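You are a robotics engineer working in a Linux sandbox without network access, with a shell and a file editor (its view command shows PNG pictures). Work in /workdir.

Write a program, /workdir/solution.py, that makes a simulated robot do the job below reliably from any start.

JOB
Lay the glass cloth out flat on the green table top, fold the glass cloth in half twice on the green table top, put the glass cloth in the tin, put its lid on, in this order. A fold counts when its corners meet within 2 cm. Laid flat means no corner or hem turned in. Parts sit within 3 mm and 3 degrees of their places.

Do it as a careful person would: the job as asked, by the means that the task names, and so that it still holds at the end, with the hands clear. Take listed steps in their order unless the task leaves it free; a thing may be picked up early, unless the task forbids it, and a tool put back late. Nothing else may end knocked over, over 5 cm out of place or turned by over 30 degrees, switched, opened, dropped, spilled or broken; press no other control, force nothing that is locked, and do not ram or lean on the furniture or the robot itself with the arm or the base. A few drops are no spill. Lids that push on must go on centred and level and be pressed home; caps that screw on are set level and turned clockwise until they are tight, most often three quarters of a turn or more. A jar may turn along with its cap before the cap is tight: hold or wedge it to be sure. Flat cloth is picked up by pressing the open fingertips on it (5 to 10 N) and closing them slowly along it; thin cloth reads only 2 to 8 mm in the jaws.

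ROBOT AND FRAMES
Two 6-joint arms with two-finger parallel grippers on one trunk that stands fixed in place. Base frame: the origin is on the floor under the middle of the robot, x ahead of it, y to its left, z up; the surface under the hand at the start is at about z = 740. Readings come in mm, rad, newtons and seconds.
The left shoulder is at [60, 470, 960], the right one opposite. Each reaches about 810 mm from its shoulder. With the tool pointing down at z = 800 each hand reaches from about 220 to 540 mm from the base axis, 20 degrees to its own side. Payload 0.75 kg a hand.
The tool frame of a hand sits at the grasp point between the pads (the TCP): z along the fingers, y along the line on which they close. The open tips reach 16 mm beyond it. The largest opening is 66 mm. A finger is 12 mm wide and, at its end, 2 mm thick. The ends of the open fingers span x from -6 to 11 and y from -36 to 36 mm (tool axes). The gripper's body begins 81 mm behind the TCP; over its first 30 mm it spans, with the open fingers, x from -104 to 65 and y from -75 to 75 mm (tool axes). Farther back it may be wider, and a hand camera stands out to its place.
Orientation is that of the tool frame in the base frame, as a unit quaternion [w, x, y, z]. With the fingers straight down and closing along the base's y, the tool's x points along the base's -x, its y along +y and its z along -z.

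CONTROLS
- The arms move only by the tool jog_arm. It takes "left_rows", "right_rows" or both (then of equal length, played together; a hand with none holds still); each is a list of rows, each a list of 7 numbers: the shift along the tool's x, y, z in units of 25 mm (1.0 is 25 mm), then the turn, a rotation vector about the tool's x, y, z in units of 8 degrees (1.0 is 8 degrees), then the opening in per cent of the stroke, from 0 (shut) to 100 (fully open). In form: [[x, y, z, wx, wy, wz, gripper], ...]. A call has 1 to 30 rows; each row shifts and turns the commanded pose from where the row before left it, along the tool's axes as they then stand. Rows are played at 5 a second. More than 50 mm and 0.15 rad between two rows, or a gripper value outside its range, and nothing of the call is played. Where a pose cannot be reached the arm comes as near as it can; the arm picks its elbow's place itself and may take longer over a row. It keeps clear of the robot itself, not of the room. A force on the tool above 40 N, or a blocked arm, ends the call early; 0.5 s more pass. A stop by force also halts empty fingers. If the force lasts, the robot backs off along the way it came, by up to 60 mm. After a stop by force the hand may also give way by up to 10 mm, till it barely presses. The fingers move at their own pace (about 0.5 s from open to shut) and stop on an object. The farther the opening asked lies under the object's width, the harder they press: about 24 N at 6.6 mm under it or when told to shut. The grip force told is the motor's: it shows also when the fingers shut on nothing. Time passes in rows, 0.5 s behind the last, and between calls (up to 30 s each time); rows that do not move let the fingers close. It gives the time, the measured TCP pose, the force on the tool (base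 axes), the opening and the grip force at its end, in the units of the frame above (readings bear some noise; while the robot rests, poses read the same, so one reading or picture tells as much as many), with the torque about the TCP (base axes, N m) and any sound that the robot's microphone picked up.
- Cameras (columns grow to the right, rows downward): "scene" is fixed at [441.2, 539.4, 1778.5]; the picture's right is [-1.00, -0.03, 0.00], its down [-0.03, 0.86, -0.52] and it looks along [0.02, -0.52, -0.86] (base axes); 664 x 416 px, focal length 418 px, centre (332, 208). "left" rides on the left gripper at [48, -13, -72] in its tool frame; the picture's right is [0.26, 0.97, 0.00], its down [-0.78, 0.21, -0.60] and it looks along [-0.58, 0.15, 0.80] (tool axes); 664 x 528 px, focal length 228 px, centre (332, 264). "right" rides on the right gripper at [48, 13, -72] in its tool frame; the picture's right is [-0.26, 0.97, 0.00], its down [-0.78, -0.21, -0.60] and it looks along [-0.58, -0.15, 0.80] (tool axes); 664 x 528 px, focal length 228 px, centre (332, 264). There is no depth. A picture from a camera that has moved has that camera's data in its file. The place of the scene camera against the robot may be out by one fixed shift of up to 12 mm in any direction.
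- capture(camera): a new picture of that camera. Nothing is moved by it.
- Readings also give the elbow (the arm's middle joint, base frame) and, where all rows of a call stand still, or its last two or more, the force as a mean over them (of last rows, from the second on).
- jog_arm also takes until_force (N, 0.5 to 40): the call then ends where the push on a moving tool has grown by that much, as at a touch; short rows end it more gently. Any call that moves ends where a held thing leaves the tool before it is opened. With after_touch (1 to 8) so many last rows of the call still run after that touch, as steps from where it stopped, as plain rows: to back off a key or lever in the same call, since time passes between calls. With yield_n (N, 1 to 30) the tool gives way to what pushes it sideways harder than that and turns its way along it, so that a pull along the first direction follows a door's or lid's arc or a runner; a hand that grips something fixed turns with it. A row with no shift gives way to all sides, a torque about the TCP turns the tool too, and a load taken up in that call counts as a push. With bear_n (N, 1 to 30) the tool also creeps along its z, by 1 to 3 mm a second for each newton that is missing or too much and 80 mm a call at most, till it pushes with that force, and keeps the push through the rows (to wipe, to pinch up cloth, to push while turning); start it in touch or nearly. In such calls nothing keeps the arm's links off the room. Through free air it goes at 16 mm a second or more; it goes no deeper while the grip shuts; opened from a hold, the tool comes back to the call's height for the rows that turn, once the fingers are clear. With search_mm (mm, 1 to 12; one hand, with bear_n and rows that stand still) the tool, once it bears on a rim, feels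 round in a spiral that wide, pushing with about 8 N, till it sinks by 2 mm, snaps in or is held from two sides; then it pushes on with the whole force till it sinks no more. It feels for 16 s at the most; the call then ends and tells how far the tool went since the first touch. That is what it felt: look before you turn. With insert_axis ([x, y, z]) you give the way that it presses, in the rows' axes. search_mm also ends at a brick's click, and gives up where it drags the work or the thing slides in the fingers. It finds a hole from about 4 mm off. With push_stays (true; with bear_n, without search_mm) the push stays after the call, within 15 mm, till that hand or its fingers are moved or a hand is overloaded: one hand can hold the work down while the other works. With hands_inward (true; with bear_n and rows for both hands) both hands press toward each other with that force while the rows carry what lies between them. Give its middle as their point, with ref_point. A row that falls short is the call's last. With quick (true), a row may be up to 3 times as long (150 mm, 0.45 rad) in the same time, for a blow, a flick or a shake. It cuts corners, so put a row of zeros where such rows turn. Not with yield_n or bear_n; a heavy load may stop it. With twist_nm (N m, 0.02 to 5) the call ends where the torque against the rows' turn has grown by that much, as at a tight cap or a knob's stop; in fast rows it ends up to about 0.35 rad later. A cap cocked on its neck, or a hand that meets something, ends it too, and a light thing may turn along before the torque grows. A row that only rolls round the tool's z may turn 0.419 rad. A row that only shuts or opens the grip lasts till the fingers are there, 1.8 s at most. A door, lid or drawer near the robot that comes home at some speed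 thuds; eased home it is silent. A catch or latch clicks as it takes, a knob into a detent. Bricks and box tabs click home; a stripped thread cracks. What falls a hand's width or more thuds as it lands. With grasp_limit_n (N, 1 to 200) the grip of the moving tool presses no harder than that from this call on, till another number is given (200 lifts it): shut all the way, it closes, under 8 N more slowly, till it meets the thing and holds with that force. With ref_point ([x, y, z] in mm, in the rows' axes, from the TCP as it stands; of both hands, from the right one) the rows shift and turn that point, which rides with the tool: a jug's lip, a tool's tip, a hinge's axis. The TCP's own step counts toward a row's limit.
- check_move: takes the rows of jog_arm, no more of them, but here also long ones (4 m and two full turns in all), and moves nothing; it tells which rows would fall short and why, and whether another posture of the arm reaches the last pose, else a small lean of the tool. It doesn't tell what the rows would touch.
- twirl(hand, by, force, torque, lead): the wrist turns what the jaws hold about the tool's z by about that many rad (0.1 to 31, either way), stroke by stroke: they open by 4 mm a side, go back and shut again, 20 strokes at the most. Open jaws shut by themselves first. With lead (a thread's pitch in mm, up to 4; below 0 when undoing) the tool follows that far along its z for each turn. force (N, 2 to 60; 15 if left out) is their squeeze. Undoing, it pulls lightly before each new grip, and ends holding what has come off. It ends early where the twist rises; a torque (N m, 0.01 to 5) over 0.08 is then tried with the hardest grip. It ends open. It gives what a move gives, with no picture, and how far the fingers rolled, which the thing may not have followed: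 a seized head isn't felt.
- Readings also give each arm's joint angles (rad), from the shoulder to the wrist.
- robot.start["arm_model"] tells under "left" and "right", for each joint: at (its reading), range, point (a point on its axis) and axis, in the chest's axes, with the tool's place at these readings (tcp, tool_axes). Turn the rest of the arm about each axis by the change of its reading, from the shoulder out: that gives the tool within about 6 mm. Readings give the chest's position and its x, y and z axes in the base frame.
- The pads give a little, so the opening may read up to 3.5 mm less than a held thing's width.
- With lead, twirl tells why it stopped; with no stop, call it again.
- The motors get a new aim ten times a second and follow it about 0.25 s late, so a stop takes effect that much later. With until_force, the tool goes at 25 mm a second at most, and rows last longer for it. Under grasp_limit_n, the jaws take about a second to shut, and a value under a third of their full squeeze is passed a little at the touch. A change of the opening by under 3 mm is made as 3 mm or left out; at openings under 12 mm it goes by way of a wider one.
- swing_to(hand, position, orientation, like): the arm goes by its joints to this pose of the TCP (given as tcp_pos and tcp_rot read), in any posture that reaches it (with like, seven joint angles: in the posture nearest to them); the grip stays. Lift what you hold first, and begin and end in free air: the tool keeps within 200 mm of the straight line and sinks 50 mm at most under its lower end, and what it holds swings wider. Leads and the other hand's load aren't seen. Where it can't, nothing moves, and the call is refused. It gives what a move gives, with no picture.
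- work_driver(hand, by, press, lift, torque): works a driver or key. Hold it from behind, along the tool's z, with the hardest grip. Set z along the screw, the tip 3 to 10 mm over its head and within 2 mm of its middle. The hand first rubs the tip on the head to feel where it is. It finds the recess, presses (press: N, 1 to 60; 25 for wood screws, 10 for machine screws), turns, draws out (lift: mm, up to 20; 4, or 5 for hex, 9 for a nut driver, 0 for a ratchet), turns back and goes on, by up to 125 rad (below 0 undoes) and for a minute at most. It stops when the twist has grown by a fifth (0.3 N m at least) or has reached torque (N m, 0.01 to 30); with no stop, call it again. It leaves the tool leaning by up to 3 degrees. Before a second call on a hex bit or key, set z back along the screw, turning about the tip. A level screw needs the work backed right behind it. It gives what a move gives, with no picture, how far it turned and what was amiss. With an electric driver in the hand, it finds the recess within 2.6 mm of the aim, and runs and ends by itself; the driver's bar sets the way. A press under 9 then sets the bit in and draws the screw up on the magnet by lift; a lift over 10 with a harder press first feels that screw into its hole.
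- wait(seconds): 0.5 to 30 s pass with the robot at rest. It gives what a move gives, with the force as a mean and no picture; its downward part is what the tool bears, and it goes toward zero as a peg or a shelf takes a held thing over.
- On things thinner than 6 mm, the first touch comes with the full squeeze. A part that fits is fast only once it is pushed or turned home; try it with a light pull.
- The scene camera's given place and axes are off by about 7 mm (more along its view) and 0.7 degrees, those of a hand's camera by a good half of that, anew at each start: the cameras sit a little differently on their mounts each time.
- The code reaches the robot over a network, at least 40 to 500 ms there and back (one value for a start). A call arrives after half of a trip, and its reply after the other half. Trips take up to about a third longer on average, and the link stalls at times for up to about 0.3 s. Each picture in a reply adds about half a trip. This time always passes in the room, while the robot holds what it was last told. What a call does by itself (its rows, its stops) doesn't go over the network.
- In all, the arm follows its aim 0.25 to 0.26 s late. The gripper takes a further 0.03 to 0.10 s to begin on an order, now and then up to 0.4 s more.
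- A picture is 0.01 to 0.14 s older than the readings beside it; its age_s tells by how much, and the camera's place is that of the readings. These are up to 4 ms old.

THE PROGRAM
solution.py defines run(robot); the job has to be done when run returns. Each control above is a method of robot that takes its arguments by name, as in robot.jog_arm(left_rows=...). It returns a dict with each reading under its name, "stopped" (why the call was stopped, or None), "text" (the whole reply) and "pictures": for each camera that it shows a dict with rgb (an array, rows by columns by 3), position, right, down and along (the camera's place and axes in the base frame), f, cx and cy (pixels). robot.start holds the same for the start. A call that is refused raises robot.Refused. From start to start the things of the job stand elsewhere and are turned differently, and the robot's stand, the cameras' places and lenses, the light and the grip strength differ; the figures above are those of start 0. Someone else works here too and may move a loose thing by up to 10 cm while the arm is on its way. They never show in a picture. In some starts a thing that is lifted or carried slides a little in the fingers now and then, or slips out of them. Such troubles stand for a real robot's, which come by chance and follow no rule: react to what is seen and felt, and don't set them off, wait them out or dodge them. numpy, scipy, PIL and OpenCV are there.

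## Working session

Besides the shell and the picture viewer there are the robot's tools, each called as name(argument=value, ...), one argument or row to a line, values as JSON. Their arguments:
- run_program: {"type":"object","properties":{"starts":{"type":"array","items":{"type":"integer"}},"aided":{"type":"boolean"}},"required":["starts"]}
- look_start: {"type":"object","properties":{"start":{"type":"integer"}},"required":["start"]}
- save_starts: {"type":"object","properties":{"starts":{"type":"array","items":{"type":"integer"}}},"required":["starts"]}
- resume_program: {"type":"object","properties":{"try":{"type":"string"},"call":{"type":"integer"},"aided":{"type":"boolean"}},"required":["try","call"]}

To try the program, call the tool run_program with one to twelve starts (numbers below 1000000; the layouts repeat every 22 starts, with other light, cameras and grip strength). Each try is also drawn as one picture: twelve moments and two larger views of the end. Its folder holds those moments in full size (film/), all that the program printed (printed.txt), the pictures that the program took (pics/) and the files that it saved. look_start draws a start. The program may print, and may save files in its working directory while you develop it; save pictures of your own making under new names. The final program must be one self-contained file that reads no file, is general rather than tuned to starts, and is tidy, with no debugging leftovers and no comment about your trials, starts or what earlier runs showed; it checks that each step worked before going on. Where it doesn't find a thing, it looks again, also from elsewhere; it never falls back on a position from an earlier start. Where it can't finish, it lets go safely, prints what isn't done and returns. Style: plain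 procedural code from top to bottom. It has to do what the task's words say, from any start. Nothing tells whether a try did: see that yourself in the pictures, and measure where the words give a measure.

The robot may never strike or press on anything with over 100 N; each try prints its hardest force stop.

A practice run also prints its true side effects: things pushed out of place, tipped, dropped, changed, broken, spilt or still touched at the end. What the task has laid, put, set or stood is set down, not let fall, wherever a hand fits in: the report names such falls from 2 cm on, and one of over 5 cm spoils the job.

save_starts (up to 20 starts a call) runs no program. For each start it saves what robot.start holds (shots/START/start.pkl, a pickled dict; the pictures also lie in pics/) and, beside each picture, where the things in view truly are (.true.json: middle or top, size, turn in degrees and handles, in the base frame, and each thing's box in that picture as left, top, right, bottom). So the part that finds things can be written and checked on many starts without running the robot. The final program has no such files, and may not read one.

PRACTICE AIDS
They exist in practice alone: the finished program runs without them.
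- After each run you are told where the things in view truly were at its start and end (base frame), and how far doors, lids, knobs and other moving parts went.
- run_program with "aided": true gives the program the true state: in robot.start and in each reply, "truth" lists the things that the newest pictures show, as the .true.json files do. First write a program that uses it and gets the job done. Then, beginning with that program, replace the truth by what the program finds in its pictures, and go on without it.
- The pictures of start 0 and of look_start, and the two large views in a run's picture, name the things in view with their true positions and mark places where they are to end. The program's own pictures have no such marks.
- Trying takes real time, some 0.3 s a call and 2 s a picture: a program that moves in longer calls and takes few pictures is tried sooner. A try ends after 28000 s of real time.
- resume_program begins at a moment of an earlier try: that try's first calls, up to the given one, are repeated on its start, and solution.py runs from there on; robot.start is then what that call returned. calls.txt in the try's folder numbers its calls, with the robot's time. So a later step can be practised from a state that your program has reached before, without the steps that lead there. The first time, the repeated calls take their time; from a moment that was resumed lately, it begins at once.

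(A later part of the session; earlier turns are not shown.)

```bash
cd /workdir; cat dev/parts/p5.py
```

```text
# ---------------------------------------------------------------- handling the cloth

NEAR_HEM = 258.0
SWEEP = 10.0
CARRYING_ANGLES = np.mgrid[-120:121:10, -40:81:5, -40:41:10].reshape(3, -1)
CARRYING_AXES = tool_axes(*CARRYING_ANGLES)
PINCH_BY_LAYERS = {1: (40.0, 4.0), 2: (48.0, 5.0), 4: (56.0, 3.0)}


def survey(centre=None):
    """Look at the whole cloth with both hands; returns its plan."""
    for attempt in range(4):
        if centre is None:
            if attempt:
                park(HANDS)
            view = table_view([snap("scene")], state["top"].mean(axis=0), 510, 3.0)
            if view["outline"] is None or view["area"] < 0.08 * CLOTH ** 2:
                continue
            centre = view["centre"]
        travel({hand: viewpoint(hand, at(centre + [0, SIDE[hand] * 125], TABLE), 370,
                                heading=-SIDE[hand] * 90, low=15) for hand in HANDS})
        view = table_view([snap(camera) for camera in HANDS + ("scene",)], centre, 330, 1.5)
        true_cloth("survey")  #D
        if view["outline"] is None or view["area"] < 0.12 * CLOTH ** 2:
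            centre = None
        elif np.linalg.norm(view["centre"] - centre) > 70 and attempt < 3:
            centre = view["centre"]
        else:
            return view
    raise Unfinished("the cloth is nowhere to be seen")


def spot_at(place, inward, edges, layers, care=1.0, facing=False):
    """How to pinch the cloth at a place on its outline, inside the edges that have these inward bearings.

    The fingers close along the last edge; care tells how much that matters. Facing that edge,
    the hand has its camera outside it.
    """
    opening, margin = PINCH_BY_LAYERS[layers]
    return {"place": place, "inward": inward, "edges": np.array([direction(edge) for edge in edges]),
            "heading": edges[-1], "layers": layers, "care": care, "facing": facing,
            "opening": opening, "margin": margin}


def corner_spot(corner, toward, layers=1, **options):
    """A spot in a corner, with the fingers closing along that edge which runs nearer to the bearing toward."""
    inward = corner["inward"]
    turn = np.copysign(45, wrapped(toward - inward))
    return dict(corner, **spot_at(corner["place"], inward, [inward + turn, inward - turn], layers, **options))


def hem_spots(left, right, **options):
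    """The spots at which the hands take a hem by its corners."""
    run = bearing(left["place"] - right["place"])
    return {"left": corner_spot(left, run + 180, **options), "right": corner_spot(right, run, **options)}


def pinch_place(spot, axes=None):
    """The place between the open fingertips."""
    closing = direction(spot["heading"] + 90 if axes is None else bearing(axes[:, 1]))
    insets = spot["margin"] + np.maximum(spot["opening"] / 2 * np.abs(spot["edges"] @ closing), 9)
    return spot["place"] + insets @ spot["edges"]


def plan_pinch(spots):
    """The tool axes with which the hands can pinch their spots together and their cost, or None."""
    turn, tilt = (grid.ravel() for grid in np.meshgrid(np.arange(-180, 180, 5), np.arange(-20, 41, 4)))
    tips, ways = {}, {}
    for hand, spot in spots.items():
        tips[hand] = at(pinch_place(spot), TABLE)
        heading = spot["heading"] + turn
        costs = (tilt ** 2 / 30 + 0.3 * np.abs(tilt)
                 + spot["care"] * np.abs(wrapped(turn, 360 if spot["facing"] else 180))
                 + 0.15 * np.maximum(np.abs(wrapped(heading - azimuth(hand, tips[hand]))) - 75, 0))
        ways[hand] = postures(hand, tips[hand], tool_axes(heading, tilt), costs, 12)
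    return keep_apart(tips, ways)


def over(spot, axes):
    return at(pinch_place(spot, axes), TABLE + 75) - at(axes[:, 2], 0) * 60, axes, STROKE


def spot_below(hand, spot):
    """Find the corner or edge of a spot again from close by. Returns the spot as seen, or None."""
    view, inward = table_view([snap(hand)], spot["place"], 110, 0.7), direction(spot["inward"])
    costs = [(distance(c["place"], spot["place"]) + 0.3 * c["angles"][:2].mean()
              + 0.3 * abs(wrapped(c["inward"] - spot["inward"])), k, c)
             for k, c in enumerate(corners_of(view, widest=160))
             if distance(c["place"], spot["place"]) < 40 and abs(wrapped(c["inward"] - spot["inward"])) < 60]
    draw("hover" + hand[0], view, [spot["place"]], [(c["place"], c["place"] + 20 * direction(c["inward"])) for _, _, c in sorted(costs)[:1]])  #D
    note("corner", hand, spot["place"], costs and min(costs)[2])  #D
    if costs and len(spot["edges"]) == 2:
        return dict(spot, place=min(costs)[2]["place"])
    if view["outline"] is None or not view["seen"].any():
        return None
    offsets = view["outline"][view["seen"]] - spot["place"]
    nearest = offsets[np.argmin(np.linalg.norm(offsets, axis=1))]
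    return dict(spot, place=spot["place"] + nearest @ inward * inward) if np.linalg.norm(nearest) < 18 else None


def tip_in(shot):
    """Where over the table the fingertips were when their camera took that picture."""
    return corrected(shot["camera"], shot["tcp"], shot["tool"])[0][:2]


def holds_cloth(hand):
    return 0.35 < grip_width(hand) < 14


def upward_force(hand):
    return state["readings"].get(hand + "_mean force", state["readings"][hand + "_force"])[2]


def press(places, floor=TABLE):
    """Lower the fingertips from just over a floor until they push on it.

    An arm gives way both up and outward, so its aim sinks and draws in alike.
    """
    free = {hand: upward_force(hand) for hand in places}
    out = {hand: place - state["shoulder"][hand][:2] for hand, place in places.items()}
    spring = {hand: (np.linalg.norm(out[hand]) / 430) ** 2 for hand in places}
    depths = {hand: 5 * spring[hand] - 1 for hand in places}
    for _ in range(4):
        move({hand: (at(places[hand] - 0.6 * (depths[hand] + 2) * unit(out[hand]), floor - depths[hand]), None, None)
              for hand in places}, speed=50, rest=3)
        weak = [hand for hand in places if upward_force(hand) - free[hand] < 5]
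        note("pressed", {hand: (pose_of(hand)[0] - at(place, TABLE), upward_force(hand) - free[hand]) for hand, place in places.items()})  #D
        if not weak:
            break
        depths.update({hand: depths[hand] + 2 + 2 * spring[hand] for hand in weak})


def close_slowly(spots):
    """Close the fingers a little with each row, so that the cloth rises between them.

    Two hands draw together meanwhile, lest their inner fingers tug at the cloth between them.
    """
    tips, drift = {hand: aim_of(hand)[0] for hand in spots}, {}
    for hand, spot in spots.items():
        closing = at(direction(bearing(aim_of(hand)[1][:, 1])), 0)
        toward = unit(tips.get(OTHER[hand], tips[hand]) - tips[hand])
        drift[hand] = (spot["opening"] / 2 - 2) * (closing @ toward) * closing - UP
    for _ in range(2):
        if follow({hand: [(tips[hand] + share * drift[hand], None, min(spot["opening"] * (1 - share) + 24 * share, state["opening"][hand] * STROKE / 100))
                          for share in np.linspace(0, 1, 6)[1:]] for hand, spot in spots.items()}):
            break
    move({hand: (None, None, 14) for hand in spots})
    set_grip(spots, 0)


def pinch(spots, axes):
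    """Press the open fingertips on the cloth and close them.

    A first descent shows how far the arms trail; the second comes the same way and allows for it.
    """
    def descend(places, **options):
        follow({hand: [(at(place + 9 * direction(azimuth(hand, place) + 90), TABLE + 42),
                        axes[hand], spots[hand]["opening"]), (at(place, TABLE + 24), None, None),
                       (at(place, TABLE + 11 + 2 * spots[hand]["layers"]), None, None)]
                for hand, place in places.items()}, speed=130, **options)

    aims = {hand: pinch_place(spot, axes[hand]) for hand, spot in spots.items()}
    descend(aims)
    places = {hand: 2 * aim - pose_of(hand)[0][:2] for hand, aim in aims.items()}
    descend(places, rest=3)
    note("landing", {hand: pose_of(hand)[0] - at(aim, TABLE) for hand, aim in aims.items()})  #D
    press(places)
    state["pressed"].update({hand: snap(hand) for hand in aims})
    close_slowly(spots)
    note("closed", {hand: (pose_of(hand)[0] - at(aim, TABLE), grip_width(hand), wrapped(heading_of(axes[hand]) - spots[hand]["heading"], 180)) for hand, aim in aims.items()})  #D
    move({hand: (at(pose_of(hand)[0], TABLE + 14), None, None) for hand in places}, speed=60)


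def take(spots):
    """Look closely at spots and pinch them. Returns whether all are held."""
    axes, _ = plan_pinch(spots) or (None, None)
    if not axes or not travel({hand: over(spots[hand], axes[hand]) for hand in spots}, height=865.0):
        return False
    seen = {hand: spot_below(hand, spot) for hand, spot in spots.items()}
    if not all(seen.values()):
        state["failed"] += [spots[hand]["place"] for hand in spots if not seen[hand]]
        return False
    spots = seen
    if not all(within_reach(hand, at(pinch_place(spot, axes[hand]), TABLE), axes[hand])
               for hand, spot in spots.items()):
        axes, _ = plan_pinch(spots) or (None, None)
        if not axes:
            return False
    pinch(spots, axes)
    for _ in range(2):
        empty = [hand for hand in spots if not holds_cloth(hand)]
        if not empty:
            break
        note("EMPTY", empty)  #D
        move({hand: over(spots[hand], axes[hand]) for hand in empty})
        for hand in empty:
            spot = spot_below(hand, spots[hand]) or spots[hand]
            spots[hand] = dict(spot, opening=min(spot["opening"] + 6, STROKE), margin=spot["margin"] + 3)
        pinch({hand: spots[hand] for hand in empty}, axes)
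    if all(holds_cloth(hand) for hand in spots):
        state["failed"] = []
        return True
    state["failed"] += [spots[hand]["place"] for hand in spots if not holds_cloth(hand)]
    let_go(spots)
    return False


def draw_up(hands, floor=TABLE):
    """Raise the open fingers out of the cloth, and part the hands if they are close."""
    tips = {hand: at(aim_of(hand)[0], floor + 90) for hand in hands}
    room = {hand: 40 * unit(tips[hand] - tips.get(OTHER[hand], tips[hand])) for hand in hands}
    follow({hand: [(drawn_in(hand, tip, aim_of(hand)[1]), None, None)
                   for tip in (tips[hand] - 40 * UP, tips[hand] + room[hand] * (hands_apart() < 220))]
            for hand in hands}, speed=150)


def let_go(hands, floor=TABLE):
    """Open the fingers just over a floor and draw them up."""
    move({hand: (at(aim_of(hand)[0], floor + 4 + 17 * abs(aim_of(hand)[1][2, 1])), None, None)
          for hand in hands}, speed=100)
    set_grip(hands, 42)
    draw_up(hands, floor)


def unpinch(outward, opening):
    """Press the held pleats on the table and draw them out flat, each toward its hand's outward way."""
    places = {hand: aim_of(hand)[0][:2] for hand in outward}
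    move({hand: (at(place, TABLE + 12), None, None) for hand, place in places.items()}, speed=100, rest=3)
    press(places)
    true_cloth("pressed", True); [snap(hand) for hand in HANDS]  #D
    tips = {hand: aim_of(hand)[0] for hand in outward}
    follow({hand: [(tips[hand] + at(share * (opening / 2 + SWEEP) * way, 0), None, 13 + share * (opening - 10))
                   for share in np.linspace(0, 1, 7)[1:]] for hand, way in outward.items()}, rest=2)
    true_cloth("swept", True); [snap(hand) for hand in HANDS]  #D
    draw_up(outward)


def slide(start, shift, floor=TABLE):
    """Press the open fingertips on the cloth at start and slide it over the floor."""
    for hand in sorted(HANDS, key=lambda hand: -SIDE[hand] * (start[1] + shift[1] / 2)):
        heading = azimuth(hand, start)
        tilts = [least_tilt(hand, at(place, floor), heading, margin=8) for place in (start, start + shift)]
        if None not in tilts:
            park([OTHER[hand]])
            travel({hand: (at(start, floor + 90), tool_axes(heading, max(tilts)), 50)})
            move({hand: (at(start, floor + 20), None, None)}, speed=100, rest=3)
            press({hand: start}, floor)
            follow({hand: [(aim_of(hand)[0] + at(shift, 0), None, None),
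                           (at(start + shift, floor + 90), None, None)]}, speed=60)
            return
    raise Unfinished("the cloth is out of reach")


def plan_carry(stations, start=None):
    """Paths through stations (tips by hand) that twist the held cloth least, and their cost.

    Stations out of reach are left out; the cost is then endless.
    """
    def run_of(tips):
        return bearing(tips["left"] - tips["right"]) if len(tips) == 2 else 0.0

    poses = dict(start or {hand: aim_of(hand) for hand in stations[0]})
    paths, total = {hand: [] for hand in poses}, 0.0
    first_run = run_of({hand: tip for hand, (tip, _) in poses.items()})
    grip = {hand: heading_of(axes) - first_run for hand, (_, axes) in poses.items()}
    for tips in stations:
        ways = {}
        for hand, (last_tip, last_axes) in poses.items():
            wanted = grip[hand] + run_of(tips)
            candidates = about_z(wanted) @ CARRYING_AXES
            weights = [0.35, 0, 0.25 if tips[hand][2] > TABLE + 45 else 2.0]
            costs = (0.4 * angle_between(candidates, tool_axes(wanted)) + weights @ np.abs(CARRYING_ANGLES)
                     + 0.25 * angle_between(candidates, last_axes))
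            unwinding = np.abs(wrist_roll(hand, tips[hand], candidates) - wrist_roll(hand, last_tip, last_axes))
            ways[hand] = postures(hand, tips[hand], candidates, np.where(unwinding < 130, costs, np.inf))
        plan = keep_apart(tips, ways)
        total += plan[1] if plan else np.inf
        if plan:
            for hand in poses:
                poses[hand] = tips[hand], plan[0][hand]
                paths[hand].append((*poses[hand], None))
    return paths, total


def carry(stations, speed):
    """Take the held cloth through stations. Returns whether it is still held."""
    paths, _ = plan_carry(stations)
    if all(paths.values()):
        follow(paths, speed)
    return all(holds_cloth(hand) for hand in paths)


def dragging(ends, back, drop, floor=TABLE):
    """Stations on which cloth that hangs down by drop is dragged out from ends + back to ends."""
    return [{hand: at(end[:2] + share * np.asarray(back), floor + 7 + rise * drop)
             for hand, end in ends.items()} for share, rise in
            ((1.0, 1.11), (0.98, 1.02), (0.75, 0.82), (0.5, 0.55), (0.25, 0.24), (0.1, 0.07), (0.03, 0.01), (0, 0))]


def abreast(x, z, span):
    """Tips for both hands holding a hem crosswise, z over the table."""
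    return {hand: np.array([x, state["middle"] + SIDE[hand] * span / 2, TABLE + z]) for hand in HANDS}


def hands_apart():
    return np.linalg.norm(pose_of("left")[0] - pose_of("right")[0])


# ---------------------------------------------------------------- laying it flat

def lies_flat(view, leeway):
    """Whether the cloth is a full square with straight hems and all its corners out."""
    corners = view["area"] > 0.9 * CLOTH ** 2 and rectangle(view, 0)
    note("flat?", corners and [np.array([c[k] for c in corners]) for k in ("side", "missing", "bend")])  #D
    return (bool(corners) and view["area"] > (1.015 - 0.004 * leeway) * CLOTH ** 2
            and all(corner["side"] > CLOTH - 5 - leeway and corner["missing"] < 11 + leeway
                    and corner["bend"] < 7 + leeway for corner in corners))


def bluntness(corner):
    return np.maximum(corner["angles"] - 95, 0).mean()


def failures_at(corner):
    """A cost for each time that pinching has failed there."""
    return 20 * sum(distance(corner["place"], place) < 25 for place in state["failed"])


def likely_hems(view, luck):
    """The pairs of corners that most likely end one hem, the best first.

    In a heap the corners nearest the robot lie free. After the cloth has been laid,
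    the corners that hung down (far: 1, near: -1) are cleaner than those that were held.
    """
    corners, around = corners_of(view), len(view["outline"])
    heaped = view["area"] < 0.45 * CLOTH ** 2
    for corner in corners:
        ahead = corner["place"][0] - view["centre"][0]
        corner["doubt"] = luck() + failures_at(corner) + (
            0.5 * bluntness(corner) + 0.4 * ahead if heaped else bluntness(corner) - 0.025 * ahead * state["hung"])
    options = []
    for left in corners:
        for right in corners:
            gap = left["place"] - right["place"]
            apart = abs(wrapped(left["index"] - right["index"], around)) / around
            askew = abs(wrapped(bearing(gap) - 90))
            if 60 < np.linalg.norm(gap) < CLOTH + 25 and askew < 115:
                options.append((left["doubt"] + right["doubt"] + 0.2 * askew
                                + 200 * max(abs(apart - 0.24) - 0.06, 0),
                                hem_spots(left, right, care=0.3 if heaped else 1.0)))
    options.sort(key=lambda option: option[0])
    note("options", [(o[0], o[1]["left"]["place"], o[1]["right"]["place"]) for o in options[:3]])  #D
    draw("survey", view, [c["place"] for c in corners], [(o[1]["left"]["place"], o[1]["right"]["place"]) for o in options[:1]])  #D
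    return [hem for _, hem in options[:5]]


def length_of(hem):
    return np.linalg.norm(hem["left"]["place"] - hem["right"]["place"])


def pull_corner(pulls):
    """Do the cheapest of the pulls (cost, corner, where to) that a hand can."""
    for _, corner, end in sorted(pulls, key=lambda pull: pull[0] + failures_at(pull[1])):
        if (end[0] < NEAR_HEM + 55 or square_distance(end, state["tin"]) < TIN_HALF + 35
                or square_distance(end, state["lid"]) < LID_HALF + 25):
            continue
        spot, stations = corner_spot(corner, corner["inward"], care=0.1), [at(end, TABLE + 20)]
        for hand in sorted(HANDS, key=lambda hand: -SIDE[hand] * (corner["place"][1] + end[1])):
            plan = plan_pinch({hand: spot})
            if plan and plan_carry([{hand: stations[0]}], {hand: over(spot, plan[0][hand])[:2]})[1] < np.inf:
                note("pull", hand, corner["place"], end)  #D
                park([OTHER[hand]])
                if take({hand: spot}):
                    carry([{hand: tip} for tip in [aim_of(hand)[0] + 35 * UP] + stations], 120)
                    let_go([hand])
                return
    raise Unfinished("the cloth is out of reach")


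def part_corners(view, hem):
    """Draw one end of a hem away from the other, so that there is room for both hands."""
    pulls = []
    for hand, corner in hem.items():
        for angle in range(0, 360, 20):
            for length in (90, 130):
                end = corner["place"] + length * direction(angle)
                gain = (np.linalg.norm(end - hem[OTHER[hand]]["place"])
                        + 0.3 * np.linalg.norm(end - view["centre"]))
                remote = np.linalg.norm(end - [360.0, state["middle"] / 2])
                pulls.append((bluntness(corner) - gain + 0.3 * remote, corner, end))
    pull_corner(pulls)


def fetch_cloth(view, luck):
    """Draw the cloth by one corner toward where both hands reach it."""
    way = np.array([410.0, state["middle"] / 2]) - view["centre"]
    way = way if np.linalg.norm(way) > 40 else 90 * direction(180 + 10 * luck())
    pull_corner([(0.3 * bluntness(corner) - (corner["place"] - view["centre"]) @ unit(way) + luck(),
                  corner, np.maximum(corner["place"] + way + 25 * unit(way), [NEAR_HEM + 60, -np.inf]))
                 for corner in corners_of(view, widest=165)])


def stretch_hem():
    """Lift the cloth clear of the table and part the hands until its hem is just taut.

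    Returns how far apart they are then, or None if the cloth slips out.
    """
    tips = {hand: aim_of(hand)[0] for hand in HANDS}
    span = min(hands_apart() - 8, CLOTH - 75)
    middle = (tips["left"] + tips["right"]) / 2
    lifted = {hand: middle + span / 2 * unit(tips[hand] - middle) + 80 * UP for hand in HANDS}
    held = carry([lifted, abreast(440, 200, span), abreast(440, 400, span)], 220)
    while held and span < CLOTH + 40:
        span += 24 if span < CLOTH - 100 else 12
        held = carry([abreast(440, 400, span)], 120)
        note("span", span, hands_apart(), span - hands_apart())  #D
        if held and span - hands_apart() > 14:
            return hands_apart() + 2
    return span if held else None


def lay_out(span, inward, short):
    """Drag the hanging cloth onto the table, toward the robot or away from it, and let go.

    Laid short, its far hem ends up nearer the robot. Returns about where its centre lies.
    """
    near = NEAR_HEM + 16
    if inward:
        runs = [(x, near) for x in range(520 if short else 700, 400, -20)]
    else:
        runs = [(NEAR_HEM - 12, x) for x in range(610, 400, -15)]
    for start, end in runs:
        stations = dragging(abreast(end, 0, span), [start - end, 0], CLOTH - 10)
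        if plan_carry([stations[0], stations[-1]])[1] < 260:
            break
    note("lay", start, end)  #D
    if not carry(stations[:1], 200):
        return set_down()
    true_cloth("hang", True)  #D
    if carry(stations[1:], 200):
        unpinch({hand: direction(SIDE[hand] * 90) for hand in HANDS}, PINCH_BY_LAYERS[1][0])
    else:
        let_go(HANDS)
    return np.array([end + (1 if inward else -1) * min(abs(start - end), CLOTH) / 2, state["middle"]])


def set_down():
    """After a slip, put back what a hand has barely lifted, or drag it out so that its corners come to show."""
    note("SLIPPED", {hand: (pose_of(hand)[0], grip_width(hand)) for hand in HANDS})  #D
    holding = [hand for hand in HANDS if holds_cloth(hand)]
    if len(holding) != 1:
        return let_go(holding) if holding else None
    hand, empty = holding[0], OTHER[holding[0]]
    tip, axes = aim_of(empty)
    move({empty: (drawn_in(empty, tip + [0, 60 * SIDE[empty], 60], axes), None, STROKE)})
    if aim_of(hand)[0][2] < TABLE + 170:
        carry([{hand: at(tip_in(state["pressed"][hand]), TABLE + 20)}], 120)
    else:
        park([empty])
        end = {hand: np.array([NEAR_HEM + 45, state["middle"] + 20 * SIDE[hand]])}
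        carry(dragging(end, [330, 0], 1.25 * CLOTH), 200)
    let_go([hand])


def spread(view, luck):
    """One step toward a flat cloth: hang it by a hem and drag it out, or draw it to where that can be done.

    Returns about where it lies then, or None.
    """
    hems, centre = likely_hems(view, luck), view["centre"]
    hem = next((hem for hem in hems if plan_pinch(hem)), None)
    opened, may_pull = view["area"] > 0.6 * CLOTH ** 2, state["pulls"] < 2
    if hems and length_of(hems[0]) < 150 and abs(centre[1] - state["middle"] / 2) < 170 and may_pull:
        part_corners(view, hems[0])
        state["pulls"] += 1
    elif hem is None or not opened and hem is not hems[0] and may_pull:
        fetch_cloth(view, luck)
        centre, state["hung"], state["pulls"] = None, 0, state["pulls"] + 1
    elif take(hem):
        run = hem["left"]["place"] - hem["right"]["place"]
        inward = not opened or (centre - hem["right"]["place"]) @ [run[1], -run[0]] > 0
        span = stretch_hem()
        centre = lay_out(span, inward, hem is not hems[0]) if span else set_down()
        state["hung"], state["pulls"] = 1 if inward else -1, 0
    return centre
```

```bash
cd /workdir; cat dev/parts/p6.py dev/parts/p7.py dev/parts/p9.py
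```

```text
# ---------------------------------------------------------------- folding


def plan_lays():
    """For each fold: where the cloth hangs, the bearing it is dragged toward and how far on its free end lands.

    The first lies askew, so that both hands get at one end of the strip; the second
    lies by the tin, so that the right hand gets at the closed corner.
    """
    edge = beside_tin()
    first = (np.array([355.0, -112.0]), 45.0, 52.0) if edge < -230 else (np.array([319.0, edge + 312]), -33.0, 52.0)
    return first, (np.array([250.0, max(edge + 190, -80.0)]), -15.0, 80.0)


def centre_of(lay):
    origin, angle, landing = lay
    return origin + (landing + CLOTH / 4) * direction(angle)


def ways_out(hand, angle):
    """The directions in which the hand's corner points when the cloth runs from it toward that bearing."""
    return np.array([direction(angle + 180), direction(angle + SIDE[hand] * 90)])


def corner_near(shots, expected, ways):
    """The place of the cloth's corner that points along both ways, or None if it is not in view."""
    view = table_view(shots, expected, 100, 0.7)
    if view["outline"] is None or view["seen"].sum() < 15:
        return None
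    edge = view["outline"][view["seen"]] @ ways.T
    corner = np.percentile(edge[distance(edge, edge[np.argmax(edge @ [1.4, 1])]) < 30], 92, axis=0)
    beside = ((corner + [[6, -4], [-4, 6]]) @ ways - view["origin"]) / view["cell"]
    cols, rows = np.clip(beside, 0, len(view["known"]) - 1).astype(int).T
    draw("near", view, [corner @ ways])  #D
    return corner @ ways if view["known"][rows, cols].all() else None


def held_at(hand, spot, angle):
    """How far the pinched corner will lie beyond the fingertips once it is drawn out flat, along its ways out."""
    shot, ways = state["pressed"][hand], ways_out(hand, angle)
    corner = corner_near([shot], tip_in(shot) + [20, 20] @ ways, ways)
    usual = ways @ (spot["place"] - pinch_place(spot))
    beyond = usual if corner is None else np.clip(ways @ (corner - tip_in(shot)), usual - 8, usual + 8)
    note("beyond", hand, usual, corner is not None and ways @ (corner - tip_in(shot)))  #D
    return beyond + (spot["opening"] / 2 - 2) * np.abs(ways @ direction(spot["heading"] + 90))


def lay_double(lay, span, held_by, shares):
    """Drag half of the hanging cloth out and bring the held corners back onto the free ones.

    Shares tell how much each hand's corner counts. Returns the bearing from the corners
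    to the fold, or None if the cloth slips out.
    """
    origin, angle, landing = lay
    frame, sides = np.array([direction(angle), direction(angle + 90)]), np.array([1.0, -1.0])
    abreast_by, drop = sides * span / 2, CLOTH - held_by[:, 0]

    def stations(*steps):
        return [{hand: at(origin + place @ frame, TABLE + z) for hand, place, z in zip(HANDS, places, heights)}
                for places, heights in steps]

    def hanging(ahead, above):
        return np.c_[[ahead] * 2, abreast_by], drop + above

    def free_corners(expected):
        shots = [snap(hand) for hand in HANDS]
        found = [corner_near(shots, origin + place @ frame, ways_out(hand, angle))
                 for hand, place in zip(HANDS, expected)]
        note("free", [c is not None and frame @ (c - origin) for c in found], [c is not None and c for c in found])  #D
        return np.array([place if corner is None else frame @ (corner - origin)
                         for corner, place in zip(found, expected)])

    def returning(corners, short, z):
        run = unit(corners[0] - corners[1])
        ahead = np.array([run[1], -run[0]])
        ends = corners + np.outer(held_by[:, 0] + short, ahead) - np.outer(sides * held_by[:, 1], run)
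        aside = shares @ (ends @ run - abreast_by)
        return np.outer(ends @ ahead, ahead) + np.outer(aside + abreast_by, run), z * (drop - 152) / 174

    corners = np.c_[[landing] * 2, abreast_by + sides * held_by[:, 1]]
    if not (carry(stations(hanging(30, 65), hanging(0, 45)), 220)
            and carry(stations(hanging(7, 28), hanging(landing + 52, -42), hanging(landing + 162, -152)), 200)):
        return None
    true_cloth("out", True)  #D
    for steps in (((108, 170),), ((64, 126), (26, 74))):
        corners = free_corners(corners)
        if not carry(stations(*(returning(corners, *step) for step in steps)), 150):
            return None
    lag = np.array([frame @ (pose_of(hand)[0] - aim_of(hand)[0])[:2] for hand in HANDS])
    corners = free_corners(corners)
    true_cloth("mid", True)  #D
    (near, heights), (ends, _) = returning(corners, 9, 40), returning(corners, 0, 0)
    held = carry(stations((near - lag, heights), (ends - lag, [17, 17])), 110)
    note("END", "lag", lag, "miss", np.array([frame @ (pose_of(hand)[0][:2] - origin) for hand in HANDS]) - ends); true_cloth("end", True)  #D
    return angle + bearing(corners[0] - corners[1]) - 90 if held else None


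def fold(corners, lay, doubled=None):
    """Hang the cloth by its two near corners and lay it double.

    The hand named by doubled has two loose corners to pinch. Returns about where the cloth lies then, or None.
    """
    lie = bearing(corners[0]["place"] - corners[1]["place"]) - 90
    spots = ({hand: corner_spot(corner, lie, 2, care=3.0) for hand, corner in zip(HANDS, corners)} if doubled
             else hem_spots(*corners[:2], care=3.0, facing=True))
    if not take(spots):
        return None
    origin, angle, _ = lay
    held_by = np.array([held_at(hand, spots[hand], lie) for hand in HANDS])
    middle = (pose_of("left")[0][:2] + pose_of("right")[0][:2]) / 2
    span = (corners[0]["side"] - 2 if doubled else CLOTH + 2) - held_by[:, 1].sum()
    note("HELD", held_by, "span", span, "apart", hands_apart(), "side", corners[0]["side"]); true_cloth("taken", True); [snap(hand) for hand in HANDS]  #D
    lifting = []
    for share, z in ((0, 60), (0.1, 200), (0.3, 330), (0.65, 390)):
        centre = middle + share * (origin + 30 * direction(angle) - middle) + (1 - share) * z / 4 * direction(lie)
        run = direction(lie + 90 + share * wrapped(angle - lie))
        lifting.append({hand: at(centre + SIDE[hand] * (span - 4) / 2 * run, TABLE + z) for hand in HANDS})
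    shares = np.array([0.5 if not doubled else 0.75 if hand == doubled else 0.25 for hand in HANDS])
    lie = lay_double(lay, span, held_by, shares) if carry(lifting, 180) else None
    if lie is None:
        return set_down()
    unpinch({hand: ways_out(hand, lie)[0 if doubled else 1] for hand in HANDS}, spots["left"]["opening"])
    true_cloth("free", True); [snap(hand) for hand in HANDS]  #D
    return centre_of(lay)


def middle_spots(corners):
    """The spots at which the hands take a strip by the middles of its long sides."""
    places = [corner["place"] for corner in corners]
    left, right = (places[3] + places[0]) / 2, (places[1] + places[2]) / 2
    across = bearing(left - right)
    return {"left": spot_at(left, across + 180, [across + 180], 2, care=3.0),
            "right": spot_at(right, across, [across], 2, care=3.0)}


def fold_at_middle(corners, centre, angle):
    """Lift the strip by its middle, so that its halves hang together, and drag it out toward that bearing."""
    if not take(middle_spots(corners)):
        return None
    tips = {hand: pose_of(hand)[0][:2] for hand in HANDS}
    span = hands_apart()
    true_cloth("taken", True); [snap(hand) for hand in HANDS]  #D
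    carry([{hand: at(tips[hand], TABLE + 60) for hand in HANDS}], 80)
    true_cloth("tent", True); [snap(hand) for hand in HANDS]  #D
    run = direction(angle + 90) * np.sign(direction(angle + 90)[1])
    ends = {hand: centre + (CLOTH / 4 - 20) * direction(angle) + SIDE[hand] * span / 2 * run for hand in HANDS}
    stations = dragging(ends, -(CLOTH / 2 + 40) * direction(angle), CLOTH / 2 - 12)
    stations[0] = {hand: at(tip, TABLE + 205) for hand, tip in stations[0].items()}
    halfway = {hand: (at(tips[hand], TABLE + 205) + stations[0][hand]) / 2 for hand in HANDS}
    carry([{hand: at(tips[hand], TABLE + z) for hand in HANDS} for z in (130, 205)] + [halfway] + stations[:1], 120)
    true_cloth("fold hang", True); [snap(hand) for hand in HANDS]  #D
    carry(stations[1:], 140)
    true_cloth("end", True)  #D
    let_go(HANDS)
    return centre


def folded_corners(view, angle, length):
    """The corners of the cloth if it is half as wide as when flat and that long, else None.

    It is such a rectangle only if its layers lie on each other.
    """
    corners = rectangle(view, angle)
    note("folded?", corners and [np.array([c[k] for c in corners]) for k in ("side", "missing", "bend")])  #D
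    if corners and all(abs(corner["side"] - side - 5) < 18 and corner["missing"] < 24
                       for corner, side in zip(corners, (CLOTH / 2, length) * 2)):
        return corners
    return None


def can_fold(corners, layers):
    return bool(plan_pinch({hand: corner_spot(corner, layers, True) for hand, corner in zip(HANDS, corners)}))


# ---------------------------------------------------------------- into the tin

TIN_FLOOR = 744.0


def lay_in_tin(corner):
    """Pinch the folded cloth at the corner where all its layers join and drag it out along the tin's diagonal.

    Returns whether it got as far as the tin.
    """
    spot = corner_spot(corner, 4)
    park(["left"])
    measure_tin(state["tin"])
    if not take({"right": spot}):
        return False
    tip, axes = aim_of("right")
    drop = CLOTH / np.sqrt(2) - distance(pinch_place(spot), spot["place"])
    high = TIN_RIM + drop + 45
    if not carry([{"right": at(tip[:2] + shift * direction(spot["inward"]), z)}
                  for shift, z in ((5, TABLE + 50), (60, TABLE + 150), (110, TABLE + drop), (120, high))], 110):
        return False
    pairs("PADHANG"); snap("right")  #D
    grip = heading_of(axes) - spot["inward"] - 180
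    for _ in range(3):
        tin = state["tin"]
        way = min(tin[2] + 45 + 90 * np.arange(4),
                  key=lambda way: abs(wrapped(way + grip - azimuth("right", tin)))
                  + 0.3 * abs(wrapped(way - spot["inward"] - 180)))
        end = tin[:2] + (drop - CLOTH / np.sqrt(8) + 6) * direction(way)
        stations = dragging({"right": end}, (10 - drop) * direction(way), drop, TIN_FLOOR + 3)
        move({"right": (at(stations[0]["right"], high), tool_axes(way + grip), None)}, speed=130, rest=3)
        found = find(snap("right"), "tin", tin)
        if not found or distance(found[0][:2], tin[:2]) < 12:
            break
        state["tin"] = found[0]
    pairs("OVERTIN")  #D
    carry(stations, 110)
    pairs("INTIN"); snap("right")  #D
    let_go(["right"], TIN_FLOOR + 6)
    return True


def lies_in_tin():
    """Look into the tin and draw in what hangs over its rim. Returns whether the cloth is in it."""
    for _ in range(4):
        measure_tin(state["tin"])
        tin = state["tin"]
        view = table_view([snap("right")], tin, 230, 1.0, TIN_RIM)
        draw("tin", view); pairs("TIN")  #D
        if view["outline"] is None or square_distance(view["centre"], tin) > TIN_HALF:
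            return False
        off_centre = square_distance(view["outline"], tin)
        note("in tin", off_centre.max(), view["area"] / CLOTH ** 2)  #D
        if off_centre.max() < TIN_HALF - 2:
            return True
        outward = unit(view["outline"][off_centre > TIN_HALF - 3].mean(axis=0) - tin[:2])
        pull = min(off_centre.max() - TIN_HALF + 30, 70)
        slide(tin[:2] + pull / 2 * outward, -pull * outward, TIN_FLOOR)
    raise Unfinished("the cloth hangs over the tin's rim")


# ---------------------------------------------------------------- putting the lid on

SEATED = 41.0


def seen_from_above(kind, near, lift=0.0, tin=None):
    """The place (x, y, yaw) and lift of the tin or lid as the right hand's camera alone has them, or None.

    A tin (place, lift) under the lid may show beside it.
    """
    shot = snap("right")
    edge = blue_blobs(shot)[1]
    edge = edge[square_distance(on_plane(shot, edge, lift + (TIN_RIM if kind == "tin" else LID_PLATE)), near) < 135]
    true_thing("tin"); true_thing("tin lid")  #D
    if len(edge) < 100:
        return None
    off_tin = hull_distance(project(shot, solid("tin", *tin)), edge) if tin else np.inf

    def misfits(values):
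        off = hull_distance(project(shot, solid(kind, values, values[3])), edge)
        return np.r_[np.minimum(off, off_tin), (values[3] - lift) / 2]

    fit = least_squares(misfits, np.r_[near, lift], loss="soft_l1", f_scale=0.5)
    note("above", kind, fit.x, np.percentile(np.abs(fit.fun), [50, 75, 90]), len(edge))  #D
    return fit.x[:3], fit.x[3]


def lower_lid(tip, axes):
    """Bring the gripped lid down to that pose. Returns whether it has sunk into the tin.

    Each descent comes the same way and allows for what the last one missed by; the first stays over the rim.
    """
    aim, turned, aside = tip, axes, at(9 * direction(azimuth("right", tip) + 90), 0)
    for clear in (12, 0, 0, 0, 0):
        follow({"right": [(aim_of("right")[0] + 16 * UP, None, None), (aim + aside + (30 + clear) * UP, turned, None),
                          (aim + (14 + clear) * UP, None, None), (aim + clear * UP, None, None)]}, speed=70, rest=2)
        reached, lie = pose_of("right")
        miss = tip + clear * UP - reached
        note("lowered", clear, miss, heading_of(lie) - heading_of(axes), angle_between(lie, axes), upward_force("right"))  #D
        if not holds_knob("right") or not clear and np.linalg.norm(miss[:2]) < 0.8 and abs(miss[2]) < 3:
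            break
        aim = aim + np.clip(miss, [-12, -12, -4], 12)
        turned = about_z(wrapped(heading_of(axes) - heading_of(lie))) @ turned
    return holds_knob("right") and miss[2] > -5


def hand_lid_over():
    """Put the lid where the right hand gets at it. Returns its place."""
    park(HANDS)
    lid = locate("lid")
    if distance(lid[:2], meeting_place()[:2]) > 40 and lid[1] > meeting_place()[1] - 40:
        lid = shift_lid("left", lid, [meeting_place()])
        park(["left"])
    return lid


def meeting_place():
    return np.array([345.0, max(0.0, beside_tin() + LID_HALF + 22), 0.0])


def move_lid(lid, lift, goal):
    """Take the lid and set it on the tin at goal. If it does not sink in, it goes back on the table.

    Returns whether it lies on the tin.
    """
    hovered = take_knob("right", lid, lift)
    if lift:
        goal = goal + np.r_[hovered[:2] - lid[:2], wrapped(hovered[2] - lid[2], 90)]
    lid = (seen_from_above("lid", hovered, lift) or [hovered])[0]
    start, axes = pose_of("right")
    turn = about_z(wrapped(goal[2] - lid[2], 90))
    tip = at(goal, SEATED - 1 - lift) + turn @ (start - at(lid, 0))
    if not lift:
        gap = square_distance(solid("lid", lid)[:, :2], goal).min() - TIN_HALF - 35
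        beside = start + max(gap, 0) * at(unit(goal[:2] - lid[:2]), 0)
        follow({"right": [(aim_of("right")[0] + 28 * UP, None, None), (beside + 24 * UP, None, None),
                          (at(beside, tip[2] + 32), None, None), (tip + 28 * UP, turn @ axes, None)]}, speed=150)
    seated = holds_knob("right") and lower_lid(tip, turn @ axes)
    if not seated and holds_knob("right"):
        back = at(meeting_place(), start[2] - lift)
        follow({"right": [(tip + 35 * UP, None, None), (at(back, tip[2] + 35), None, None),
                          (back - 5 * UP, None, None)]}, speed=100)
    set_grip(["right"], STROKE)
    move({"right": (aim_of("right")[0] + 80 * UP, None, None)}, speed=150)
    return seated


def go_to_lookout(lookout):
    """Always by the same way, so that the arm comes to rest alike."""
    tip, axes, _ = lookout
    follow({"right": [(tip + [0, 20, -40], about_z(6) @ axes, STROKE), lookout]}, rest=2)


def put_lid_on():
    """Put the lid on the tin and shift it until, seen from one and the same place, it lies where the tin stands."""
    lid = None
    for attempt in range(7):
        if lid is None:
            lid, lift = hand_lid_over(), 0.0
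            measure_tin(state["tin"])
            lookout = viewpoint("right", at(state["tin"], TIN_RIM), 380)
            go_to_lookout(lookout)
            tin, rim = seen_from_above("tin", state["tin"]) or (state["tin"], 0.0)
        seated = move_lid(lid, lift, tin)
        go_to_lookout(lookout)
        seen = seated and seen_from_above("lid", tin, rim + SEATED, (tin, rim))
        lid, lift = seen[0] if seen else None, SEATED
        note("LID", seen and (lid - tin, seen[1] - rim))  #D
        if seen and distance(lid[:2], tin[:2]) < 1.2 + 0.15 * attempt and abs(lid[2] - tin[2]) < 1.5:
            return
    raise Unfinished("the lid does not sit square on the tin")


# ---------------------------------------------------------------- the job

STEPS = ("laying the cloth flat", "folding it twice", "putting it in the tin", "putting the lid on")
ROUNDS = 18


def begin(robot):
    start = robot.start
    state.clear()
    state.update({"robot": robot, "readings": start, "sightings": [], "table colour": {}, "adrift": set(),
                  "pressed": {}, "failed": [], "hung": 0, "pulls": 0, "done": 0,
                  "offsets": {camera: np.zeros(6) for camera in ("scene",) + HANDS},
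                  "mount": {hand: np.zeros(3) for hand in HANDS},
                  "mounts seen": {hand: [] for hand in HANDS}})
    state["shoulder"] = {hand: np.add(start["chest position"], start["arm_model"][hand]["point"][1])
                         for hand in HANDS}
    state["aim"] = {hand: read_pose(hand) for hand in HANDS}
    state["opening"] = {hand: 100.0 for hand in HANDS}
    for hand in HANDS:
        prepare(hand, start["pictures"][hand])



def lay_fold_and_stow():
    """Look at the cloth and do what comes next for it, until it lies folded in the tin."""
    generator = np.random.default_rng(0)
    centre, folds, spreads = None, 0, 0
    first, second = plan_lays()
    hems_right = first[1] > 0
    for _ in range(ROUNDS):
        view = survey(centre)
        note("ROUND", folds, spreads, "area", view["area"] / CLOTH ** 2); draw("round", view); pairs("NOW"); dump_state("r%d" % _); out_of_time()  #D
        pad = folds == 2 and folded_corners(view, second[1], CLOTH / 2)
        strip = folds > 0 and folded_corners(view, first[1] + (-90 if hems_right else 90), CLOTH)
        centre = None
        if pad:
            state["done"], closed = 2, pad[3 if hems_right else 2]
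            if not plan_pinch({"right": corner_spot(closed, 4)}):
                slide(view["centre"], centre_of(second) - view["centre"])
            elif lay_in_tin(closed) and lies_in_tin():
                return
        elif strip and not can_fold(strip, 2):
            slide(view["centre"], centre_of(first) - view["centre"])
        elif strip:
            centre, folds = fold(strip, second, doubled="right" if hems_right else "left"), 2
        elif lies_flat(view, max(spreads - 3, 0)) and can_fold(rectangle(view, 0), 1):
            centre, folds, state["done"] = fold(rectangle(view, 0), first), 1, 1
        else:
            centre = spread(view, lambda: generator.normal(0, 0.7 * spreads))
            folds, spreads, state["done"] = 0, spreads + 1, 0
    raise Unfinished("the cloth does not come to lie as it should")


def let_go_safely():
    """Lower what the hands still hold until it rests, and open them."""
    for hand in HANDS:
        if state["opening"][hand] == 0:
            rest = KNOB_TOP - 22 if holds_knob(hand) else TABLE + 10
            move({hand: (at(aim_of(hand)[0], rest), None, None)}, speed=100, until_force=20)
            set_grip([hand], STROKE)
            move({hand: (aim_of(hand)[0] + 80 * UP, None, None)})


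def run(robot):
    begin(robot)
    try:
        make_room()
        lay_fold_and_stow()
        state["done"] = 3
        put_lid_on()
    except (Unfinished, robot.Refused) as trouble:
        print("Not done: %s (%s)." % (", ".join(STEPS[state["done"]:]), trouble))
        note("UNFINISHED", trouble)  #D
        let_go_safely()
    park(HANDS)
    pairs("FINAL"); true_thing("tin"); true_thing("tin lid")  #D
```

```bash
cd /workdir; cat dev/dbg.py dev/x14.py dev/build.sh dev/lg.sh dev/cp.py dev/m.py dev/rounds.py dev/fake.py
```

```text
# ---- debugging only
import pickle as _pk, time as _tm, os as _os
_D={'caps':[],'t0':_tm.time(),'truth':{},'log':None}
def _fmt(x):
    if isinstance(x,np.ndarray): return '['+' '.join(_fmt(v) for v in x)+']'
    if isinstance(x,(float,np.floating)): return '%.1f'%x if abs(x)>=3 else '%.2f'%x
    if isinstance(x,(list,tuple)): return '('+' '.join(_fmt(v) for v in x)+')'
    if isinstance(x,dict): return ' '.join('%s=%s'%(k,_fmt(v)) for k,v in x.items())
    return str(x)
def note(*a):
    if _D['log'] is None: _D['log']=open(_os.environ.get('DLOG','log.txt'),'a')
    _D['log'].write('%5.1f '%state.get('readings',{}).get('time',0)+' '.join(_fmt(x) for x in a)+'\n'); _D['log'].flush()
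def posture(R):
    h,r,t=Rotation.from_matrix(R@np.diag([-1.,1,-1])).as_euler('ZXY',degrees=True); return 'hd %.0f tl %.0f ro %.0f'%(h,-t,r)
def trace(hands):
    r=state['readings']; _D['calls']=_D.get('calls',0)+1
    for h in hands:
        p,R=pose_of(h); a=aim_of(h)[0]
        note('  .',h[0],p,'lag',p-a,posture(R),'F',np.array(r[h+'_force']),'g',r[h+'_grip_width'],'w%.0f'%(_tm.time()-_D['t0']))
def record(camera,reply):
    for t in reply.get('truth') or []:
        if 'centre' in t: _D['truth'][t['name']]=t
    _D['caps'].append(dict(cam=camera,truth=reply.get('truth'),read={k:v for k,v in state['readings'].items() if k not in('pictures','text','truth','arm_model')},pic={k:v for k,v in reply['pictures'][camera].items() if k!='rgb'},
       cal=dict(offsets={k:v.copy() for k,v in state['offsets'].items()},mount=dict(state['mount']),tin=state.get('tin'),top=state.get('top'))))
    _pk.dump(_D['caps'],open('caps.pkl','wb'))
def true_cloth(tag,fresh=False):
    if fresh: record('scene',state['robot'].capture(camera='scene'))
    c=_D['truth'].get('glass cloth')
    if c: note('TRUE',tag,'open',c['lies_open'],'top',c['top_z'],np.array(c['own_corners']).astype(int).tolist())
    return c and np.array(c['own_corners'])
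def true_thing(name):
    t=_D['truth'].get(name)
    if t: note('TRUE',name,t['centre'],t['yaw'],'tilt',t['tilt'])
def draw(tag,view,marks=(),lines=()):
    im=view['rgb'].copy(); im[~view['known']]//=2
    def px(p): return tuple(int(round(v)) for v in ((np.array(p[:2])-view['origin'])/view['cell']))
    if view.get('outline') is not None:
        for p in view['outline']: 
            u=px(p)
            if 0<=u[1]<im.shape[0] and 0<=u[0]<im.shape[1]: im[u[1],u[0]]=(255,255,0)
    for m in marks: cv2.circle(im,px(m),3,(255,0,255),1)
    for a,b in lines: cv2.line(im,px(a),px(b),(0,0,255),1)
    c=_D['truth'].get('glass cloth')
    im=cv2.resize(im,(330,330),interpolation=cv2.INTER_AREA if im.shape[0]>330 else cv2.INTER_LINEAR); k=330/view['rgb'].shape[0]
    im=np.ascontiguousarray(im.transpose(1,0,2)[::-1,::-1])
    if c:
        for i,p in enumerate(c['own_corners']):
            u=px(p); u=(int(330-u[1]*k),int(330-u[0]*k)); cv2.drawMarker(im,u,(0,0,0),cv2.MARKER_CROSS,7); cv2.putText(im,str(i),(u[0]+3,u[1]-3),0,.4,(0,0,0))
    _D['n']=_D.get('n',0)+1
    cv2.imwrite('%s%03d_%s.png'%(_os.environ.get('DPRE','d'),_D['n'],tag),im[...,::-1])
def dump_state(tag):
    d={k:v for k,v in state.items() if k not in('robot','sightings','readings','pressed')}
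    d['sightings']=[dict(s,views=[({k:v for k,v in sh.items() if k not in('rgb','smooth','green','blue','white')},e) for sh,e in s['views']]) for s in state['sightings']]
    _pk.dump(d,open('state_%s.pkl'%tag,'wb')); note('STATE',tag)
def start_no():
    return int(_os.getcwd().split('start')[-1].split('_')[0])
def resume(robot,path):
    state.clear(); state.update(_pk.load(open(path,'rb'))); state.update(robot=robot,readings=robot.start,adrift=set(HANDS),pressed={})
    if not state.get('sightings'): state['sightings']=[]; globals()['calibrate']=lambda:None
    state['aim']={h:read_pose(h) for h in HANDS}
    state['opening']={h:(0. if grip_width(h)<14 else min(100.,grip_width(h)/.65)) for h in HANDS}
def variant(name):
    for k in range(999):
        try: _os.makedirs('/workdir/cnt/%s_%d'%(name,k)); note('VARIANT',k); return k
        except FileExistsError: pass
def closeup(tag,hand,place,half=70):
    draw(tag,table_view([snap(hand)],np.array(place[:2],float),half,0.5))
def pairs(tag):
    c=true_cloth(tag,True); d=sorted(round(float(np.linalg.norm(c[i]-c[j]))) for i in range(4) for j in range(i))
    note('PAIRS',tag,d[:2] if d[2]>100 and d[1]<100 else d)
_D['limit']=1e9
def out_of_time():
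    if state['readings']['time']>_D['limit']: raise Unfinished('debug time limit')
def run(robot):
    resume(robot,'/workdir/runs/013_start9/state_flat.pkl'); state.update(failed=[],hung=0,pulls=0,done=0)
    v=variant('x14'); note('WALL',_tm.strftime('%H:%M:%S'))
    view=table_view([snap(c) for c in HANDS+('scene',)],np.array([425.,-80]),330,1.5)
    first=(np.array([300.,-22.]),32.,52.)
    view=survey(fold(rectangle(view,0),first)); draw('round',view); pairs('FOLD1'); dump_state('strip')
    if v%2==0:
        strip=rectangle(view,first[1]-90)
        c=fold_at_middle(strip,np.array([365.,-45]),180.)
    else:
        c=fold(rectangle(view,first[1]-90),(np.array([280.,-10.]),0.,70.),doubled='right')
    view=survey(c); draw('round',view); pairs('FOLD2'); dump_state('pad'); note('WALL',_tm.strftime('%H:%M:%S'))
#!/bin/bash
# build.sh [final|extra.py]
cd /workdir
if [ "$1" = final ]; then cat dev/parts/p*.py | grep -v '#D$' > solution.py
else cat dev/parts/p*.py dev/dbg.py $1 > solution.py; fi
cp solution.py dev/sol.py; python3 -c "import ast;ast.parse(open('solution.py').read())"
#!/bin/bash
# lg.sh run starts... : compact log
r=$1; shift
for s in "$@"; do echo "== $s"; grep -E "${G:-ROUND|EMPTY|SLIP|LOST|UNFIN|FOLD|pull|TRUE (hang|fold)|corner .*\(\)$}" runs/${r}_start$s/log.txt | cut -c1-${W:-130}; done
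# cp.py out cols scale run:start:time+cam[:...]  first picture of that camera at or after the time
import sys; sys.path.insert(0,'/workdir/dev')
import dl,cv2,numpy as np
ims=[]; sc=float(sys.argv[3])
for a in sys.argv[4:]:
    run,s,*ts=a.split(':'); caps=dl.load('/workdir/runs/%s_start%s'%(run,s))
    for t in ts:
        h={'l':'left','r':'right','s':'scene'}[t[-1]]
        c=[c for c in caps if c['cam']==h and c['read']['time']>=float(t[:-1])-.06][0]; im=c['pic']['rgb']
        im=cv2.resize(im[30:300,200:540],(664,528),interpolation=cv2.INTER_CUBIC) if h=='scene' else im
        im=cv2.resize(im,None,fx=sc,fy=sc,interpolation=cv2.INTER_AREA)
        cv2.putText(im,'%s %.0f%s'%(s,c['read']['time'],h[0]),(2,12),0,.45,(255,255,0),1); ims.append(im)
dl.grid(ims,int(sys.argv[2]),sys.argv[1])
import sys,cv2,numpy as np,glob
# montage: out cols scale files...
out,cols,sc=sys.argv[1],int(sys.argv[2]),float(sys.argv[3])
ims=[]
for f in sys.argv[4:]:
    crop=None
    if '@' in f: f,c=f.split('@'); crop=[int(x) for x in c.split(',')]
    im=cv2.imread(f)
    if crop: im=im[crop[1]:crop[3],crop[0]:crop[2]]
    im=cv2.resize(im,None,fx=sc,fy=sc,interpolation=cv2.INTER_AREA if sc<1 else cv2.INTER_CUBIC)
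    cv2.putText(im,f.split('/')[-1][:-4],(3,12),0,.42,(0,255,255),1)
    ims.append(im)
H=max(i.shape[0] for i in ims);W=max(i.shape[1] for i in ims)
rows=(len(ims)+cols-1)//cols
M=np.zeros((rows*H,cols*W,3),np.uint8)
for k,im in enumerate(ims): M[k//cols*H:k//cols*H+im.shape[0],k%cols*W:k%cols*W+im.shape[1]]=im
cv2.imwrite('/workdir/view/'+out+'.png',M)
import sys,glob,cv2,numpy as np
run,out,sc,n=sys.argv[1],sys.argv[2],float(sys.argv[3]),int(sys.argv[4]); rows=[]
for s in sys.argv[5:]:
    s,*k=s.split(':'); k=int(k[0]) if k else 0
    ims=[]
    fs=sorted(glob.glob('/workdir/runs/%s_start%s/d*.png'%(run,s)))
    pick=[]
    for i,f in enumerate(fs):
        if f.endswith('_round.png'): pick.append(fs[i+1] if i+1<len(fs) and fs[i+1].endswith('survey.png') else f)
    for j,f in list(enumerate(pick))[k:k+n]:
        im=cv2.resize(cv2.imread(f)[35:295,35:295],None,fx=sc,fy=sc,interpolation=cv2.INTER_AREA); cv2.putText(im,'%s:%d'%(s,j),(2,12),0,.42,(0,255,255),1); ims.append(im)
    ims+= [ims[0]*0]*(n-len(ims)); rows.append(np.hstack(ims))
cv2.imwrite('/workdir/view/%s.png'%out,np.vstack(rows))
import sys; sys.path.insert(0,'/workdir/dev')
from off import *
from scipy.spatial.transform import Rotation as Rot
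class Fake:
    Refused=RuntimeError
    def __init__(s,verbose=True):
        s.pose={h:(P.parking(h)[0]-P.parking(h)[1]@P.TIP,P.parking(h)[1]) for h in P.HANDS}; s.g={h:66. for h in P.HANDS}; s.t=0; s.mingap=999; s.bad=0; s.held=2.5
    def read(s):
        r={'time':s.t,'stopped':None,'text':''}
        for h,(p,R) in s.pose.items():
            x,y,z,w=Rot.from_matrix(R).as_quat(); tip=p+R@P.TIP
            r.update({h+'_tcp_pos':list(p),h+'_tcp_rot':[w,x,y,z],h+'_grip_width':s.g[h],h+'_joint angles':[0]*7,h+'_force':[0,0,max(0,742-tip[2])*1.5]})
        return r
    def jog_arm(s,**k):
        n=max(len(v) for a,v in k.items() if a.endswith('_rows')); assert n<=30
        for i in range(n):
            for h in P.HANDS:
                if h+'_rows' in k:
                    r=np.array(k[h+'_rows'][i]); p,R=s.pose[h]
                    assert np.linalg.norm(r[:3])<=2 and np.linalg.norm(r[3:6])*8<=8.59
                    s.pose[h]=(p+R@r[:3]*25,R@Rot.from_rotvec(np.radians(r[3:6]*8)).as_matrix()); s.g[h]=max(s.held,r[6]*.66)
                    p,R=s.pose[h]
                    if not P.within_reach(h,p+R@P.TIP,R,-8) or not P.clear_of_things(p+R@P.TIP+[3,0,8],R): s.bad+=1; s.where=(h,p+R@P.TIP,P.within_reach(h,p+R@P.TIP,R,-8))
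            s.mingap=min(s.mingap,P.gap_between(*[P.arm_balls(h,p+R@P.TIP,R) for h,(p,R) in s.pose.items()]))
        s.t+=n*.2+.7
        return s.read()
    def swing_to(s,**k): return s.read()
    def report(s,tag):
        print('%-8s t %.0f gap %.0f bad %d'%(tag,s.t,s.mingap,s.bad),s.where if s.bad else '',' | '.join(show(*P.aim_of(h)) for h in P.HANDS)); s.mingap=999; s.bad=0
def show(p,R): return '(%.0f %.0f %.0f) '%tuple(p)+P.posture(R)
CONF={-35:0,65:33,-135:-88,-85:-42,165:138}
def setup(y0):
    reset(); f=Fake(); S=P.state
    S.update(robot=f,readings=f.read(),tin=np.array([410.,y0-345,0]),middle=CONF[y0],lid=np.array([450,min(y0+378,CONF[y0]+377),0.]),top=np.array([[220.,y0-490],[920,y0+490]]))
    S['aim']={h:P.read_pose(h) for h in P.HANDS}; S['opening']={h:100. for h in P.HANDS}
    P.PRESS_PICS=False; P.held_closeups=lambda *a:None; P.snap=lambda *a:None; P.edge_below=lambda h,c:c; P.true_cloth=lambda *a:None; P.spot_below=lambda h,c:c
    return f
def corner(x,y,inw,i=0): return dict(place=np.array([x,y],float),inward=inw,angles=np.array([95,92,90.]),index=i)
def rect(x0,x1,y0,y1):
    o=np.vstack([np.linspace(a,b,int(np.linalg.norm(np.subtract(a,b))),endpoint=False) for a,b in(((x0,y0),(x1,y0)),((x1,y0),(x1,y1)),((x1,y1),(x0,y1)),((x0,y1),(x0,y0)))])
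    return dict(outline=o,seen=np.ones(len(o),bool),centre=o.mean(0),area=(x1-x0)*(y1-y0))
```

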